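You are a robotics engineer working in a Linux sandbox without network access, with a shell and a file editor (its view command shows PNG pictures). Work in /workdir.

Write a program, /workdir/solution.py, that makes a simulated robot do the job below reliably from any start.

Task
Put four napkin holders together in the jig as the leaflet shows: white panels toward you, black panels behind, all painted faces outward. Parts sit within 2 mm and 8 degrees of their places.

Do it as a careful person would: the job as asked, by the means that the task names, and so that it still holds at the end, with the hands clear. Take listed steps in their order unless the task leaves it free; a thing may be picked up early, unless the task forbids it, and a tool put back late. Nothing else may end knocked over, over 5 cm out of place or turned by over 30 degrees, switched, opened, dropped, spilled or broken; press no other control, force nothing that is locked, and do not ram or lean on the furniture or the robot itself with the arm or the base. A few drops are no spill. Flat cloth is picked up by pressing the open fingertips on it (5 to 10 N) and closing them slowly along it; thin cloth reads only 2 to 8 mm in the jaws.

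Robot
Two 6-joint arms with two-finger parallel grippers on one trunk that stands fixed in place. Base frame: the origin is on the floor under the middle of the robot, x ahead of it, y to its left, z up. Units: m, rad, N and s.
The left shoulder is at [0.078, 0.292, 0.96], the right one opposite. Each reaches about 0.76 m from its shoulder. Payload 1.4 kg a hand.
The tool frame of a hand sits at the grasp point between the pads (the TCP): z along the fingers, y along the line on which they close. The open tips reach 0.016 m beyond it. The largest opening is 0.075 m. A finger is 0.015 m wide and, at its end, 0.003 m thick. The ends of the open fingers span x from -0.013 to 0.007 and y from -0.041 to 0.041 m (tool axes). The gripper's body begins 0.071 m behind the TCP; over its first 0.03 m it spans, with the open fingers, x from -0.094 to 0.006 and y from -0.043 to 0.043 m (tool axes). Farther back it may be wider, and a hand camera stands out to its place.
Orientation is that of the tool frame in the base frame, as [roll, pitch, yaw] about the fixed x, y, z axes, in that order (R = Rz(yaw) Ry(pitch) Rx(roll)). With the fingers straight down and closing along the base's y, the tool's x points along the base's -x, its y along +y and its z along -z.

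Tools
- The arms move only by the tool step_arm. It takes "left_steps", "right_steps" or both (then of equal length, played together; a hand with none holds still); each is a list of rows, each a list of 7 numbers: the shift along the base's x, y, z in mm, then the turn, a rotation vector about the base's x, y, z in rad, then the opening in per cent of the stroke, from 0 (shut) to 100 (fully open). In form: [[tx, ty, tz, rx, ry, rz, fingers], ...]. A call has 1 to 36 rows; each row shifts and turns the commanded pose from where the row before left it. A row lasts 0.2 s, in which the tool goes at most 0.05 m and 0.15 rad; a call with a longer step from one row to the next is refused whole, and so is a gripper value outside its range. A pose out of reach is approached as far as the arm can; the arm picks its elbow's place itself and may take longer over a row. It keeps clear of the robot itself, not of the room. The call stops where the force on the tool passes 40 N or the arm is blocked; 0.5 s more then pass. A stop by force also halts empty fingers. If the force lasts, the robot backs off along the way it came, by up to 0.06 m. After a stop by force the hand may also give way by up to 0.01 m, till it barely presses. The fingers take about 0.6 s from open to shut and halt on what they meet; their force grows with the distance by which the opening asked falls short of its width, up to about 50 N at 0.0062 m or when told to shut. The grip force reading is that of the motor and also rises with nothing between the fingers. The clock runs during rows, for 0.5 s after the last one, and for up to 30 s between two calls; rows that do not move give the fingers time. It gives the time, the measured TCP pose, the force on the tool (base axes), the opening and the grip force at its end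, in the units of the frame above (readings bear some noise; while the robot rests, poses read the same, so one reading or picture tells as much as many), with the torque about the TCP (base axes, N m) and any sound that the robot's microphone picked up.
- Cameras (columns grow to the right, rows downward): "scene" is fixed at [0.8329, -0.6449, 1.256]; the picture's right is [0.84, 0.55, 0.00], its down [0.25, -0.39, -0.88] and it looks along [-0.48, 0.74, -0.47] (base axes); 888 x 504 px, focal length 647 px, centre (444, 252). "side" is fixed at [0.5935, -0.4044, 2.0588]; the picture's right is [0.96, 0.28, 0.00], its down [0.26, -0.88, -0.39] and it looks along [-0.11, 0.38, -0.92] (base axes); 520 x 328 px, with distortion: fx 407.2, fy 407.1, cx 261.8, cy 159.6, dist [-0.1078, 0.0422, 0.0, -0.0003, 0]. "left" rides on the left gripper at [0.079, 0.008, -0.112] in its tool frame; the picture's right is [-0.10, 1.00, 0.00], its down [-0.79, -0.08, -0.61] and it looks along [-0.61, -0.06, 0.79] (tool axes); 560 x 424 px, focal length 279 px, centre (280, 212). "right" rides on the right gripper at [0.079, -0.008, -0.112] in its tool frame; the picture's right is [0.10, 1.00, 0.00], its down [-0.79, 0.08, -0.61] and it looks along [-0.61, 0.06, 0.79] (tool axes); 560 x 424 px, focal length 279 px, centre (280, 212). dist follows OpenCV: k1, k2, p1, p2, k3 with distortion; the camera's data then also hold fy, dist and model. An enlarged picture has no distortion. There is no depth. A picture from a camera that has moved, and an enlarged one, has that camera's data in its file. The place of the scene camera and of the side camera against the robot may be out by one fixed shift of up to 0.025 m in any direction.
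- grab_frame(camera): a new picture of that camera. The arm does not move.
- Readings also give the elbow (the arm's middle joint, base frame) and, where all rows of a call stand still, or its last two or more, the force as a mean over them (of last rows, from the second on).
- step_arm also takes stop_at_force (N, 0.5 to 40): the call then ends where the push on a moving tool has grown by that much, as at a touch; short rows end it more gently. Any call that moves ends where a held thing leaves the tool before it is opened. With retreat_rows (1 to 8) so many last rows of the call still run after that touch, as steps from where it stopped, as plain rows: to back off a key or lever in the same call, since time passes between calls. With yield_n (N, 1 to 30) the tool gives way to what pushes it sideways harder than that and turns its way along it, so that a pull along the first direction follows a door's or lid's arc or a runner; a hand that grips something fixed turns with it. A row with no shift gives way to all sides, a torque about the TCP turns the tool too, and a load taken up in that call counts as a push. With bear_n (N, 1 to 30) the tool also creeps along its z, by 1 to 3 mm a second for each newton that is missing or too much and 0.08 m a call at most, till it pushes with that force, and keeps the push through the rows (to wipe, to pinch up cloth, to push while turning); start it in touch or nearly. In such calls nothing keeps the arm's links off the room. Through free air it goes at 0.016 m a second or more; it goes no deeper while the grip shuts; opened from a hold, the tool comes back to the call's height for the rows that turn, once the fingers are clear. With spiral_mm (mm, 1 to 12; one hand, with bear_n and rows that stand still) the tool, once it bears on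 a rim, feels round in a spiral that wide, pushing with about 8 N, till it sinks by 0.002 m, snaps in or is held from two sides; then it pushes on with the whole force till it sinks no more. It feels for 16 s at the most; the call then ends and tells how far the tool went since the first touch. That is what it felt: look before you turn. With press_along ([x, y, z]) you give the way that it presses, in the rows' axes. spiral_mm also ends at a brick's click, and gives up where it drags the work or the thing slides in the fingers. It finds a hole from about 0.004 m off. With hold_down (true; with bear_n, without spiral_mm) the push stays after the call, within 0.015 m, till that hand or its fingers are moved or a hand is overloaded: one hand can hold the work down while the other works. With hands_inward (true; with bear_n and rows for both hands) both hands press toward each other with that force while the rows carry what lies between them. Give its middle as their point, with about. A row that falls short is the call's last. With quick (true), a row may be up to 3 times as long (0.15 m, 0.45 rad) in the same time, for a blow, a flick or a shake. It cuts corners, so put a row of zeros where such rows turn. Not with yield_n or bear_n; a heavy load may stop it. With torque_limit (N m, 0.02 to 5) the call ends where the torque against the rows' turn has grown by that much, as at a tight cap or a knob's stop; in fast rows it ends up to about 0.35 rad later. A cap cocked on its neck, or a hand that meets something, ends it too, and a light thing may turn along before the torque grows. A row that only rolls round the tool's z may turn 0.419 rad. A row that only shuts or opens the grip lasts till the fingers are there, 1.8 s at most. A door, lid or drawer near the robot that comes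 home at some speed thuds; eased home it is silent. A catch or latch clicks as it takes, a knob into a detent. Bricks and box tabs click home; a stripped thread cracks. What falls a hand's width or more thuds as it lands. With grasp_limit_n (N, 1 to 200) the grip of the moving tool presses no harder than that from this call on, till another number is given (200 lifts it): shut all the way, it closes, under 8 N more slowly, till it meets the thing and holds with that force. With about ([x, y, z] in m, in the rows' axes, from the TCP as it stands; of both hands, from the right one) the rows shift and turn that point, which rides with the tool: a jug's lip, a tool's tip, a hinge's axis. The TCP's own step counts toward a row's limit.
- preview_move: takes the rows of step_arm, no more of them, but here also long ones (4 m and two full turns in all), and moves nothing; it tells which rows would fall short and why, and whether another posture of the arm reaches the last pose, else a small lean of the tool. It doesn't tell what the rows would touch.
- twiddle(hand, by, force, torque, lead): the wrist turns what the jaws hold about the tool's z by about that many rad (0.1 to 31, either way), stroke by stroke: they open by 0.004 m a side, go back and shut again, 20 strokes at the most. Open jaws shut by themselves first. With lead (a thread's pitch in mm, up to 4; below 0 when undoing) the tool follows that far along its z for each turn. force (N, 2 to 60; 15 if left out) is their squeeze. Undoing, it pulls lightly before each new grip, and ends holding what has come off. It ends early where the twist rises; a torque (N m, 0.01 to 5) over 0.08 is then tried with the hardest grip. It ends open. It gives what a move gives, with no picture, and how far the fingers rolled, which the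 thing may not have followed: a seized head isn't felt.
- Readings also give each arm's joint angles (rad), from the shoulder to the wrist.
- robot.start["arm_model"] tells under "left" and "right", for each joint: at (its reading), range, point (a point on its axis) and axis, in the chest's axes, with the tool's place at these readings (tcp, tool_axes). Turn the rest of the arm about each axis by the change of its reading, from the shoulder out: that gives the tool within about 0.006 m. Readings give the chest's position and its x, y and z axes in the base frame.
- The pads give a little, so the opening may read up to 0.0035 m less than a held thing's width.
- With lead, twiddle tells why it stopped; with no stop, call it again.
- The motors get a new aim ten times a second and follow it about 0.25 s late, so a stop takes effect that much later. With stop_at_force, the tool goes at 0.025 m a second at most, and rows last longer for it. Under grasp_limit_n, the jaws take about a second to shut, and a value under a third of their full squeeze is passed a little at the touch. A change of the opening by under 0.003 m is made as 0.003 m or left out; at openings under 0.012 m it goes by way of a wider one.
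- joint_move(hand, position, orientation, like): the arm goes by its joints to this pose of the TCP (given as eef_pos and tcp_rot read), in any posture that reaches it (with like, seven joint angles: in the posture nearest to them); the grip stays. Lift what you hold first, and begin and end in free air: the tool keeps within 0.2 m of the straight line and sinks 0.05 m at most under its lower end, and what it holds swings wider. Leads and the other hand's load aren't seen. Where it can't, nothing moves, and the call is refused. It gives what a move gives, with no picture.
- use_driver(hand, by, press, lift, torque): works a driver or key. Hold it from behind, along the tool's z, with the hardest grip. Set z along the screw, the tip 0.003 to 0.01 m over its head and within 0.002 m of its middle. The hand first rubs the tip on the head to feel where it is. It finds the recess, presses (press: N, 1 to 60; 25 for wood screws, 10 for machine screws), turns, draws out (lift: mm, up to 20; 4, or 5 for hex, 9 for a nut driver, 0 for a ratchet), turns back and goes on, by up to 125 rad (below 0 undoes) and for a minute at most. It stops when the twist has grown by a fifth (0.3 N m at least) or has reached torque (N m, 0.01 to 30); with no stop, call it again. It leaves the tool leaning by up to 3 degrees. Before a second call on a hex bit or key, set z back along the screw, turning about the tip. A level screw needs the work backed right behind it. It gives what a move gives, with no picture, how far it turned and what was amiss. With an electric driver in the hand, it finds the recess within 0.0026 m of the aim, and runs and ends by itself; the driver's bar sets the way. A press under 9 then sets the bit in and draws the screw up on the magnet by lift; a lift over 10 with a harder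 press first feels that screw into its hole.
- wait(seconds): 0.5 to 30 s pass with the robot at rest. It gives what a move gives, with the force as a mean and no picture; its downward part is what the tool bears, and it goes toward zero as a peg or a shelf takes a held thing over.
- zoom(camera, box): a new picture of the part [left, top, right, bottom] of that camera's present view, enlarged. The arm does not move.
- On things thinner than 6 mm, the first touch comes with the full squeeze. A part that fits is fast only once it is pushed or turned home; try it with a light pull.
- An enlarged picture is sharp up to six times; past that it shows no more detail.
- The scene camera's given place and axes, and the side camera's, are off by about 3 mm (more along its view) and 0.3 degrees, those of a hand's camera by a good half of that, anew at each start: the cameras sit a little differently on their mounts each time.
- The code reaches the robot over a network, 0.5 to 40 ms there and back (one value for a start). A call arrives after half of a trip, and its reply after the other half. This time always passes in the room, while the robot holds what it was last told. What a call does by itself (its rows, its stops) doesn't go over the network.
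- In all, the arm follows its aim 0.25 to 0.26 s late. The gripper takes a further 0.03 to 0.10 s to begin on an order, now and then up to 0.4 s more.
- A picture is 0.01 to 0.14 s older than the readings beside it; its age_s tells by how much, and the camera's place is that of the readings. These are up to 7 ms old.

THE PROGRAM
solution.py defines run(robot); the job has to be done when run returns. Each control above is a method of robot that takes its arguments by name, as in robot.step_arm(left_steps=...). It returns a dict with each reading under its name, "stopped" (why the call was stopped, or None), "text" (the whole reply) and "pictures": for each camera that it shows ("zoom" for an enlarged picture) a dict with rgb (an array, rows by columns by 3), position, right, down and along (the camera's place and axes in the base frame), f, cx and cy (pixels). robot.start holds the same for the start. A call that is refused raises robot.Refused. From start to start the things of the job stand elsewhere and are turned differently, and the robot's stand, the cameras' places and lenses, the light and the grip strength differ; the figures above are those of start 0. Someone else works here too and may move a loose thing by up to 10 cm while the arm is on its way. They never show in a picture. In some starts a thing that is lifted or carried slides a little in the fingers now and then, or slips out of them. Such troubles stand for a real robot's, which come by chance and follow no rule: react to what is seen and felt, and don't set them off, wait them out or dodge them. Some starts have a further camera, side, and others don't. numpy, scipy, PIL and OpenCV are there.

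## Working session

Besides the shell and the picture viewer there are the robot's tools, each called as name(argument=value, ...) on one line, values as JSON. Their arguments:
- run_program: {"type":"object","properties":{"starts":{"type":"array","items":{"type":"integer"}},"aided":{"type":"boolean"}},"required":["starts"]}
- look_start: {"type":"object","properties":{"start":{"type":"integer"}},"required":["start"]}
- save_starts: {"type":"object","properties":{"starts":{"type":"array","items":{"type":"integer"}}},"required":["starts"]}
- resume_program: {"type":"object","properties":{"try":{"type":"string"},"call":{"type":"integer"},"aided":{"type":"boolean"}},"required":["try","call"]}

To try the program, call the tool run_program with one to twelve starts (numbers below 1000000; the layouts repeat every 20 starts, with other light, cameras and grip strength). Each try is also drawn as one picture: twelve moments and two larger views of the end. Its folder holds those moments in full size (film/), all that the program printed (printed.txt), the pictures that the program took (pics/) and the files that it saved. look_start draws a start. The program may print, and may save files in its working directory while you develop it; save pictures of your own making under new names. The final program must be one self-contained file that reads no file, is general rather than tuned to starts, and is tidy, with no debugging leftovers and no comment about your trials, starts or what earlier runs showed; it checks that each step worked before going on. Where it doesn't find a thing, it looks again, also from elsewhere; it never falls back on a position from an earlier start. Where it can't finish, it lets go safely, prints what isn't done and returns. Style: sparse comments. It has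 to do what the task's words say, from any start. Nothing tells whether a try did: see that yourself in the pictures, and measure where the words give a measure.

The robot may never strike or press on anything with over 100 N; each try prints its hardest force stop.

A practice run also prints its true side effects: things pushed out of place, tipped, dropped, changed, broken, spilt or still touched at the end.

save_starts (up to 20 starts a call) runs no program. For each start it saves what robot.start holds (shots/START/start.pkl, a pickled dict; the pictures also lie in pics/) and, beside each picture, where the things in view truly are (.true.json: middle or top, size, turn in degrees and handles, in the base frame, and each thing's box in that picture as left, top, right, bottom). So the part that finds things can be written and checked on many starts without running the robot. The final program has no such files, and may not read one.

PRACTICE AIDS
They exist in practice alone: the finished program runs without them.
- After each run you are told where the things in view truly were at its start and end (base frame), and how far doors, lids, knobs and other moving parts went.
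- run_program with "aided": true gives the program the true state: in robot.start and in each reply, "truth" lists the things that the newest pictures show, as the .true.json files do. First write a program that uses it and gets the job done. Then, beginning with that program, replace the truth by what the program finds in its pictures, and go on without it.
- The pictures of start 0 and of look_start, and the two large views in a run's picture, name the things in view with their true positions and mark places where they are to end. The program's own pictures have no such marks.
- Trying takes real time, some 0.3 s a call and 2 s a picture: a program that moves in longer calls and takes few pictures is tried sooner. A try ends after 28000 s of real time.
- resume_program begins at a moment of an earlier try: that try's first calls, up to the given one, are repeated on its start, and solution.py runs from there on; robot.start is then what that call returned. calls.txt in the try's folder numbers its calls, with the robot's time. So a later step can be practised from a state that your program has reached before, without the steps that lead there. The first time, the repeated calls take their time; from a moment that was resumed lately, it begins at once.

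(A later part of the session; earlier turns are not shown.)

```bash
cd /workdir && cat dev/debug.py dev/build.sh dev/main_h.py dev/main_t.py dev/ov.py; ls runs/042_start142 | head -30; ls runs/042_start142/pics | wc -l
```

```text
# ---- dev only
import pickle, time, sys, traceback
np.set_printoptions(precision=2, suppress=True, linewidth=170)
U = np.repeat([1000, 1 / DEG], 3)
LOG = open("log.txt", "w"); CLOCK = [0, 0]; NPIC = [0]; DUMP = dict(fits=False)
SETBACKS = []
def log(*a):
    if a[0] == "SETBACK": SETBACKS.append("c%d %s" % (CLOCK[1], str(a[1])[:60]))
    print("%6.1f c%d" % tuple(CLOCK), *a, file=LOG, flush=True)
def six(T): return gap(np.eye(4), T) * U
def draw(view, targets, scene):
    im = np.clip(view.rgb[..., ::-1], 0, 255).astype(np.uint8).copy()
    e = Edges(view, targets, scene, 3, 7)
    if len(e.points):
        for p, a, b in zip(e.pixels, *e.peaks()):
            cv2.circle(im, tuple(np.rint(p * 16).astype(int)), 16, (255, 255, 0) if b > .3 and abs(a) < 1 else (0, 0, 255), -1, cv2.LINE_AA, 4)
    if view.covers:
        g = np.stack(np.meshgrid(np.arange(0, view.size[0], 4.), np.arange(0, view.size[1], 4.)), -1)
        for c in cv2.findContours((view.cast(g, view.covers)[2] >= 0).astype(np.uint8), cv2.RETR_LIST, cv2.CHAIN_APPROX_SIMPLE)[0]:
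            cv2.polylines(im, [(c * 4).astype(np.int32)], True, (255, 0, 255), 1)
    return im
def dump(view, targets, scene, tag=""):
    NPIC[0] += 1; cv2.imwrite("o%03d.jpg" % NPIC[0], draw(view, targets, scene)); return "o%03d" % NPIC[0]
_fit_camera, _fit_body, _note, _shoot = fit_camera, fit_body, Cell.note, Cell.shoot
def fit_camera(view, targets, scene, prior):
    views = [view]; T = view.T; r = _fit_camera(view, targets, scene, prior)
    log("  cam", views[0].name, "%.2f %d" % (r.share, r.count), gap(T, views[0].T) * U, dump(views[0], targets, scene) if DUMP["fits"] or r.share < .5 else ""); return r
def fit_body(views, body, scene, prior):
    T = body.T; r = _fit_body(views, body, scene, prior); sc = scene if body in scene else scene + [body]
    if hasattr(body, "kind"):
        with open("f%04d.pkl" % (NPIC[0] + 1), "wb") as f: _P(f).dump((views, [v.covers for v in views], body, T, scene, prior, r.share, r.count))
    log("  fit", getattr(body, "kind", "-"), [v.name for v in views], "%.2f %d" % (r.share, r.count), "moved", gap(T, body.T) * U, "at", six(body.T), *([dump(v, [body], sc) for v in views] if DUMP["fits"] else [])); return r
def note(self, reply):
    CLOCK[0] = reply["time_s"]; CLOCK[1] += 1; self.reply = reply; _note(self, reply)
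    if reply["stopped"]: log("  STOP", reply["stopped"][:150])
def shoot(self, camera, box=None):
    CLOCK[1] += 1; v = _shoot(self, camera, box); v.name = camera[0] + str(CLOCK[1]) + ("z" if box is not None else ""); return v
Cell.note, Cell.shoot, View.name = note, shoot, "start"
_step = Arm.step
def step(self, rows, **o):
    T = self.tool if self.cell.rig else np.eye(4); rows = np.array(rows); r = _step(self, rows, **o); R = self.cell.rig.floor()[:3, :3] if self.cell.rig else np.eye(3); p = self.cell.reply
    log(" ", self.side[0], len(rows), "cmd", (np.kron(np.eye(2), R) @ rows.sum(0) * U).round(1), "got", (gap(T, self.tool if self.cell.rig else T) * U).round(1), "F", (R @ p[self.side + "_ft_force"]).round(), "open %.1f" % (self.opening * 1e3), o or ""); return r
Arm.step = step
def _step2(self, rows, **o):
    r = step(self, rows, **o)
    if "bear_n" in o: log("  TEXT", self.cell.reply["text"].split("time_s")[0][:330].replace("\n", " "), "...", self.cell.reply["text"][-200:].replace("\n", " "))
    return r
Arm.step = _step2
class _P(pickle.Pickler):
    def persistent_id(self, o):
        if (isinstance(o, type) or o is _noview) and globals().get(o.__name__) is o and o.__module__ == View.__module__: return o.__name__
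        return "robot" if o is ROBOT[0] else None
    def reducer_override(self, o):
        if isinstance(o, View): return (_noview, ({k: v for k, v in o.__dict__.items() if k not in ("rgb", "covers")},))
        return NotImplemented
def _noview(d):
    v = View.__new__(View); v.__dict__.update(d); v.covers = []; v.rgb = np.zeros((v.size[1], v.size[0], 3), np.float32); return v
class _U(pickle.Unpickler):
    def persistent_load(self, k): return ROBOT[0] if k == "robot" else globals()[k]
ROBOT = [None]
def checkpoint(job):
    reply = job.cell.__dict__.pop("reply", None)
    with open("k%04d.pkl" % CLOCK[1], "wb") as f: _P(f).dump((job, list(CLOCK)))
    job.cell.reply = reply; log("CHECKPOINT")
def restore(text):
    import base64, io, zlib
    job, CLOCK[:] = _U(io.BytesIO(zlib.decompress(base64.b64decode(text)))).load(); job.cell.__dict__.setdefault("hints", 0 * job.cell.unseen)
    job.walls = [p for p in job.places if p.pocket]
    for p in job.places: p.__dict__.setdefault("rightings", 0)
    return job
def _wrap(cls, name):
    f = getattr(cls, name)
    def g(self, *a, **k):
        checkpoint(self); log(name.upper(), *[getattr(x, "side", getattr(x, "kind", "")) for x in a]); return f(self, *a, **k)
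    setattr(cls, name, g)
for _n in ("pick", "insert", "hand_over", "lay_down", "drag", "inspect", "right"):
    if hasattr(Job, _n): _wrap(Job, _n)
#!/bin/bash
# dev/build.sh [main [checkpoint.pkl]] -> dev build with logging; no argument: final build
cd /workdir
if [ -z "$1" ]; then cat parts/*.py | grep -v '^ *log(' > solution.py; else
cat parts/*.py dev/debug.py dev/$1.py > solution.py
python3 -c "
import sys,zlib,base64
print('STATE=%r'%(base64.b64encode(zlib.compress(open(sys.argv[1],'rb').read())).decode() if len(sys.argv)>1 else ''))" $2 >> solution.py; fi
python3 -c "import ast;ast.parse(open('solution.py').read())"
class Got(Exception): pass
def run(robot):
    DUMP["fits"]=True; ROBOT[0]=robot
    t=time.process_time()
    job=restore(STATE) if STATE else Job(robot); cell=job.cell
    loose=Cell.loose; choose=Job.choose; strokes=[]
    def only(self,places):
        hard=max(loose(cell,"base"),key=lambda p:p.T[0,3]); strokes.append(six(hard.T)[:3].round().tolist()+[round(np.degrees(np.arccos(min(hard.T[2,2],1))))])
        Cell.loose=lambda c,kind=None:[hard] if kind=="base" and sys._getframe(1).f_code.co_name=="choose" else loose(c,kind)
        return choose(self,places)
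    Job.choose=only
    lay=Job.lay_down
    def laid(self,*a): lay(self,*a); raise Got()
    def ins(self,*a): raise Got()
    Job.lay_down=laid; Job.insert=ins
    try:
        if not STATE: cell.survey()
        job.work()
    except Got: print("GOT")
    except Setback as e: print("GAVE UP",e)
    except Exception: traceback.print_exc()
    print("cpu %.0f"%(time.process_time()-t), "setbacks:", SETBACKS, strokes)
def run(robot):
    DUMP["fits"]=DUMPALL; ROBOT[0]=robot
    t=time.process_time()
    job=restore(STATE) if STATE else Job(robot); cell=job.cell
    try:
        if not STATE: cell.survey()
        job.work()
        print("DONE")
    except Setback as e: print("GAVE UP",e)
    except Exception: traceback.print_exc()
    if cell.rig: job.leave()
    print("cpu %.0f"%(time.process_time()-t), "setbacks:", SETBACKS)
DUMPALL=True
import sys,cv2;sys.path.insert(0,'/workdir/dev');from mont import mont
import glob
d=sys.argv[1];ims=[];names=sys.argv[4:]
for n in names:
    f=f'{d}/o{int(n):03d}.jpg' if n.isdigit() else glob.glob(f'{d}/{n}*')[0]
    i=cv2.imread(f)
    if i.shape[1]>560: i=cv2.resize(i,(560,round(i.shape[0]*560/i.shape[1])),interpolation=cv2.INTER_AREA)
    ims.append(i)
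cv2.imwrite('/workdir/v/m.png',mont(ims,int(sys.argv[2]),names,float(sys.argv[3])))
calls.txt
f0014.pkl
f0015.pkl
f0016.pkl
f0025.pkl
f0026.pkl
f0029.pkl
f0030.pkl
f0031.pkl
f0032.pkl
f0033.pkl
f0034.pkl
f0035.pkl
f0036.pkl
f0037.pkl
f0038.pkl
f0040.pkl
f0041.pkl
f0042.pkl
f0043.pkl
f0044.pkl
f0045.pkl
f0046.pkl
f0047.pkl
f0048.pkl
f0050.pkl
f0051.pkl
f0053.pkl
f0054.pkl
f0056.pkl
190
```

```bash
cd /workdir && sed -n '/STROKE/,$p' runs/042_start142/log.txt | grep -v "CHECKPOINT\| cam " | cut -c1-210 | head -60
```

```text
  77.6 c26    STROKE right push [458.28 -61.21  20.07 -55.14 122.14  13.4 ] [-55.17 -63.34   0.  ] to [380.51 -94.67   8.01   2.32  -2.1   85.89]
  94.0 c27   l 15 cmd [-87.2 -59.5 152.9  19.6  10.4   6.5] got [-84.1 -59.3 148.   19.5  10.8   5.5] F [1. 0. 0.] open 75.0 
  95.5 c28   r 3 cmd [0. 0. 0. 0. 0. 0.] got [ 0.2  0.7  0.6 -0.  -0.   0. ] F [1. 0. 1.] open 0.0 
 105.6 c30   r 45 cmd [ 296.1  380.3 -229.6   15.4  -36.1   21.1] got [ 301.   372.9 -254.7   15.   -36.    21.5] F [-3. -3.  0.] open 0.0 
 106.5 c31   r 2 cmd [ 0.9  0.6  1.8  0.4 -0.4 -0.2] got [ 0.9  0.6  0.8  0.3 -0.5 -0. ] F [ 4.  3. -1.] open 0.0 
 106.5 c33   fit base ['r33z'] 0.80 269 moved [ 3.85  5.24 -3.97  0.95  2.    1.65] at [429.52 -66.99  14.85  18.76   6.28 138.91] o050
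 106.5 c33   fit base ['r33z'] 0.61 221 moved [-1.16  4.65 -0.12 -0.22  0.44  0.53] at [422.7  -70.68  18.98  19.21   6.84 139.34] o051
 106.5 c33 CHOOSE base [422.7  -70.68  18.98  19.21   6.84 139.34] [np.float64(40.9)] None
 106.5 c33 DRAG base
 106.5 c33    STROKE right push [424.49 -38.87  29.81 -64.01 120.76  35.6 ] [-52.29 -65.74   0.  ] to [ 409.5  -118.31    5.5    -0.     -0.   -168.46]
 119.0 c34   r 5 cmd [-27.1  26.9  14.5   8.4   7.6  13.4] got [-24.2  27.4  21.8   9.6   7.9  11.2] F [-5. -3. -0.] open 0.0 
 119.9 c35   r 2 cmd [-2.5 -1.8 -6.1 -0.4  0.6  0.5] got [-3.3 -2.7 -8.8 -0.3  1.   0.5] F [ 5.  5. -2.] open 0.0 
 119.9 c37   fit base ['r37z'] 0.80 280 moved [ 3.38  0.53  1.26 -0.01 -1.28 -1.56] at [426.07 -70.15  20.23  17.62   5.99 137.96] o053
 119.9 c37   fit base ['r37z'] 0.74 251 moved [ 0.41 -1.91  0.07  0.16 -0.22 -0.21] at [429.15 -68.73  18.31  17.42   5.66 137.81] o054
 119.9 c37 CHOOSE base [429.15 -68.73  18.31  17.42   5.66 137.81] [np.float64(40.6)] None
 119.9 c37 DRAG base
 119.9 c37    STROKE right push [378.86 -33.12  33.55 -57.03 124.83  16.77] [ 47.43 -42.97  -0.  ] to [ 470.91 -106.04    5.5     0.     -0.    138.56]
 132.2 c38   r 11 cmd [-41.    8.4   3.8  -7.7  -3.9 -11.3] got [-36.9   5.7   2.5  -9.2  -5.4  -9.7] F [ 6.  6. -1.] open 0.0 
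 133.1 c39   r 2 cmd [ 0.3  1.1  1.1  0.2 -0.2 -0.7] got [ 1.4  2.5  2.7  0.2 -0.8 -0.9] F [-5. -6. -0.] open 0.0 
 133.1 c41   fit base ['r41z'] 0.68 269 moved [ 0.12 -6.63 -2.77  0.02 -0.35  0.24] at [429.27 -75.36  15.54  17.02   5.52 138.09] o056
 133.1 c41   fit base ['r41z'] 0.75 301 moved [ 1.32 -1.68 -0.09 -0.34  0.42  0.35] at [424.73 -80.09  18.95  17.37   6.17 138.35] o057
 133.1 c41 CHOOSE base [424.73 -80.09  18.95  17.37   6.17 138.35] [np.float64(41.0)] None
 133.1 c41 DRAG base
 133.1 c41    STROKE right push [448.52 -64.37  22.34  61.36 142.78  44.49] [-53.85 -64.47   0.  ] to [ 379.94 -103.59    7.62    1.9    -2.     86.95]
 146.1 c42   r 11 cmd [ 36.7  -7.   50.   27.8  14.3 -28.8] got [ 34.1  -3.   44.2  24.9  13.4 -32.1] F [-1. -2. -1.] open 0.0 
 150.4 c43   r 19 cmd [ 27.6 -20.2 -62.3  24.9  32.7 -32.6] got [ 25.3 -20.9 -56.5  22.8  30.1 -37.1] F [-1. -2. -0.] open 0.0 
 151.4 c44   r 2 cmd [-1.9 -0.4 -4.3 -0.2  0.7  0.1] got [-2.3 -1.1 -5.8 -0.3  1.   0.1] F [-14. -12.  -0.] open 0.0 
 151.4 c46   fit base ['r46z'] 0.90 242 moved [ 5.65  7.06 -5.05 -1.22  0.84 -0.12] at [430.39 -73.03  13.89  17.83   8.   137.97] o059
 151.4 c46   fit base ['r46z'] 0.58 155 moved [ 1.89 -0.45 -0.    0.05 -0.07  0.03] at [427.98 -72.46  18.64  17.76   7.92 138.01] o060
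 151.4 c46 CHOOSE base [430.39 -73.03  13.89  17.83   8.   137.97] [np.float64(40.0)] None
 151.4 c46 DRAG base
 151.4 c46    STROKE right push [376.01 -43.57  31.38 -50.69 132.14  16.04] [ 47.53 -42.86  -0.  ] to [ 475.13 -102.76    5.5     0.     -0.    153.38]
 163.6 c47   r 14 cmd [-44.3  11.3  40.2 -27.9 -23.8  34.3] got [-41.9  10.5  42.4 -24.2 -21.7  38.3] F [ 6.  5. -1.] open 0.0 
 166.2 c48   r 10 cmd [-21.9   9.5 -23.7 -19.7 -14.3  28.2] got [-19.4   6.  -22.9 -17.  -13.   30.5] F [ 4.  4. -0.] open 0.0 
 167.1 c49   r 2 cmd [-1.2  2.6  0.2 -0.1  0.2  0.4] got [-0.8  3.3  3.   0.  -0.1  0.6] F [-4. -4.  0.] open 0.0 
 167.1 c51   fit base ['r51z'] 0.83 302 moved [-4.62  1.44  4.12  1.41 -0.99 -0.11] at [425.77 -71.58  18.02  17.27   5.84 138.16] o062
 167.1 c51   fit base ['r51z'] 0.77 286 moved [ 0.18 -0.08 -0.1   0.07  0.18  0.28] at [424.27 -72.43  18.92  17.53   5.89 138.42] o063
 167.1 c51 CHOOSE base [424.27 -72.43  18.92  17.53   5.89 138.42] [np.float64(40.3)] None
 167.1 c51 DRAG base
 167.1 c51    STROKE right push [ 452.16 -132.97   17.57    3.8   144.75   26.23] [-47.89  42.46   0.  ] to [398.2  -32.21  17.33 -12.06  -8.45 109.49]
 180.5 c52   r 15 cmd [ 69.4 -97.4 -21.9  19.4  15.8 -34.1] got [ 66.3 -94.7 -26.1  16.5  15.7 -36.5] F [-1. -1.  0.] open 0.0 
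 180.5 c54   fit base ['r54z'] 0.81 316 moved [-1.49 -0.88  1.75  0.23 -0.17  0.36] at [422.78 -73.31  20.67  17.43   5.59 138.82] o065
 180.5 c54   fit base ['r54z'] 0.75 283 moved [ 0.4  -1.31  0.08  0.19 -0.27 -0.29] at [426.52 -71.93  18.51  17.18   5.19 138.6 ] o066
 182.3 c55   r 2 cmd [ 10.2  -6.8 -16.7   0.2  -1.1  -1.1] got [ 11.6  -6.9 -15.8   0.6  -1.3  -1.1] F [-2. -1.  1.] open 0.0 {'stop_at_force': 28}
 182.3 c56   fit base ['r56z'] 0.81 301 moved [-4.34 -2.5   0.12 -0.44  0.2  -0.02] at [422.18 -74.43  18.63  17.21   5.81 138.5 ] o067
 183.3 c57   r 1 cmd [-5.9 -1.7 -1.  -0.6  0.3 -0. ] got [-5.3 -1.9 -3.3 -0.6  0.5  0.1] F [ 4.  3. -0.] open 0.0 {'stop_at_force': 28}
 183.3 c58   fit base ['r58z'] 0.83 291 moved [-1.19  1.88  1.32  0.04 -0.1   0.17] at [420.98 -72.55  19.95  17.11   5.74 138.69] o068
 184.3 c59   r 1 cmd [-0.9  1.3  3.1 -0.  -0.1  0. ] got [-0.2  1.8  4.3  0.1 -0.3  0.1] F [ 1.  1. -0.] open 0.0 {'stop_at_force': 28}
 184.3 c60   fit base ['r60z'] 0.81 296 moved [-0.61  0.39 -0.43  0.05  0.05  0.38] at [420.38 -72.16  19.53  17.2    5.77 139.06] o069
 185.2 c61   r 1 cmd [-0.8  0.4 -1.  -0.1  0.   0.2] got [-0.6  0.6 -0.6 -0.1 -0.   0.1] F [ 0. -1.  0.] open 0.0 {'stop_at_force': 28}
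 185.2 c62   fit base ['r62z'] 0.81 295 moved [-0.04 -0.14 -0.71 -0.    0.11 -0.02] at [420.33 -72.3   18.81  17.34   5.82 139.02] o070
 186.4 c63   r 1 cmd [ -0.3   0.  -12.4  -0.    0.1   0.2] got [ -0.2   0.3 -10.1  -0.1  -0.2  -0. ] F [ 1. -0.  2.] open 0.0 {'stop_at_force': 28}
 186.4 c64   fit base ['r64z'] 0.82 288 moved [-0.37  0.07 -1.22 -0.14 -0.03 -0.26] at [419.97 -72.23  17.59  17.23   5.93 138.75] o071
 187.4 c65   r 1 cmd [-0.7 -0.3 -3.4 -0.   0.3  0. ] got [-0.4 -0.9 -4.5  0.1  0.5  0. ] F [-1. -1.  1.] open 0.0 {'stop_at_force': 28}
 187.4 c66   fit base ['r66z'] 0.83 290 moved [ 0.71 -1.12  0.21  0.01  0.1  -0.28] at [420.68 -73.35  17.8   17.35   5.92 138.47] o072
 192.4 c67   r 21 cmd [-48.7  43.6  14.9   0.6   0.3   0.1] got [-45.9  39.3  11.5  -0.8  -0.1  -0.4] F [-3. -4. -0.] open 0.0 {'stop_at_force': 28}
 193.4 c68   r 2 cmd [-0.2 -0.2 29.3 -0.   0.   0. ] got [-1.  -0.  30.4  0.   0.   0. ] F [ 3.  2. -1.] open 0.0 
 198.9 c70   r 23 cmd [-21.4  -9.6 103.4  36.8  43.2 -38.2] got [-18.4  -9.1 105.6  32.3  40.8 -45.8] F [-4. -3.  1.] open 0.0 
 199.9 c71   r 2 cmd [ 0.8 -1.1  0.7 -0.2  0.1  0.2] got [ 1.1 -0.7  1.9  0.1 -0.1 -0. ] F [-2. -0.  0.] open 0.0 
 199.9 c72   fit base ['r72'] 0.00 0 moved [0. 0. 0. 0. 0. 0.] at [-105.82   58.48   21.6    -0.02    0.01  109.21] o075
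```

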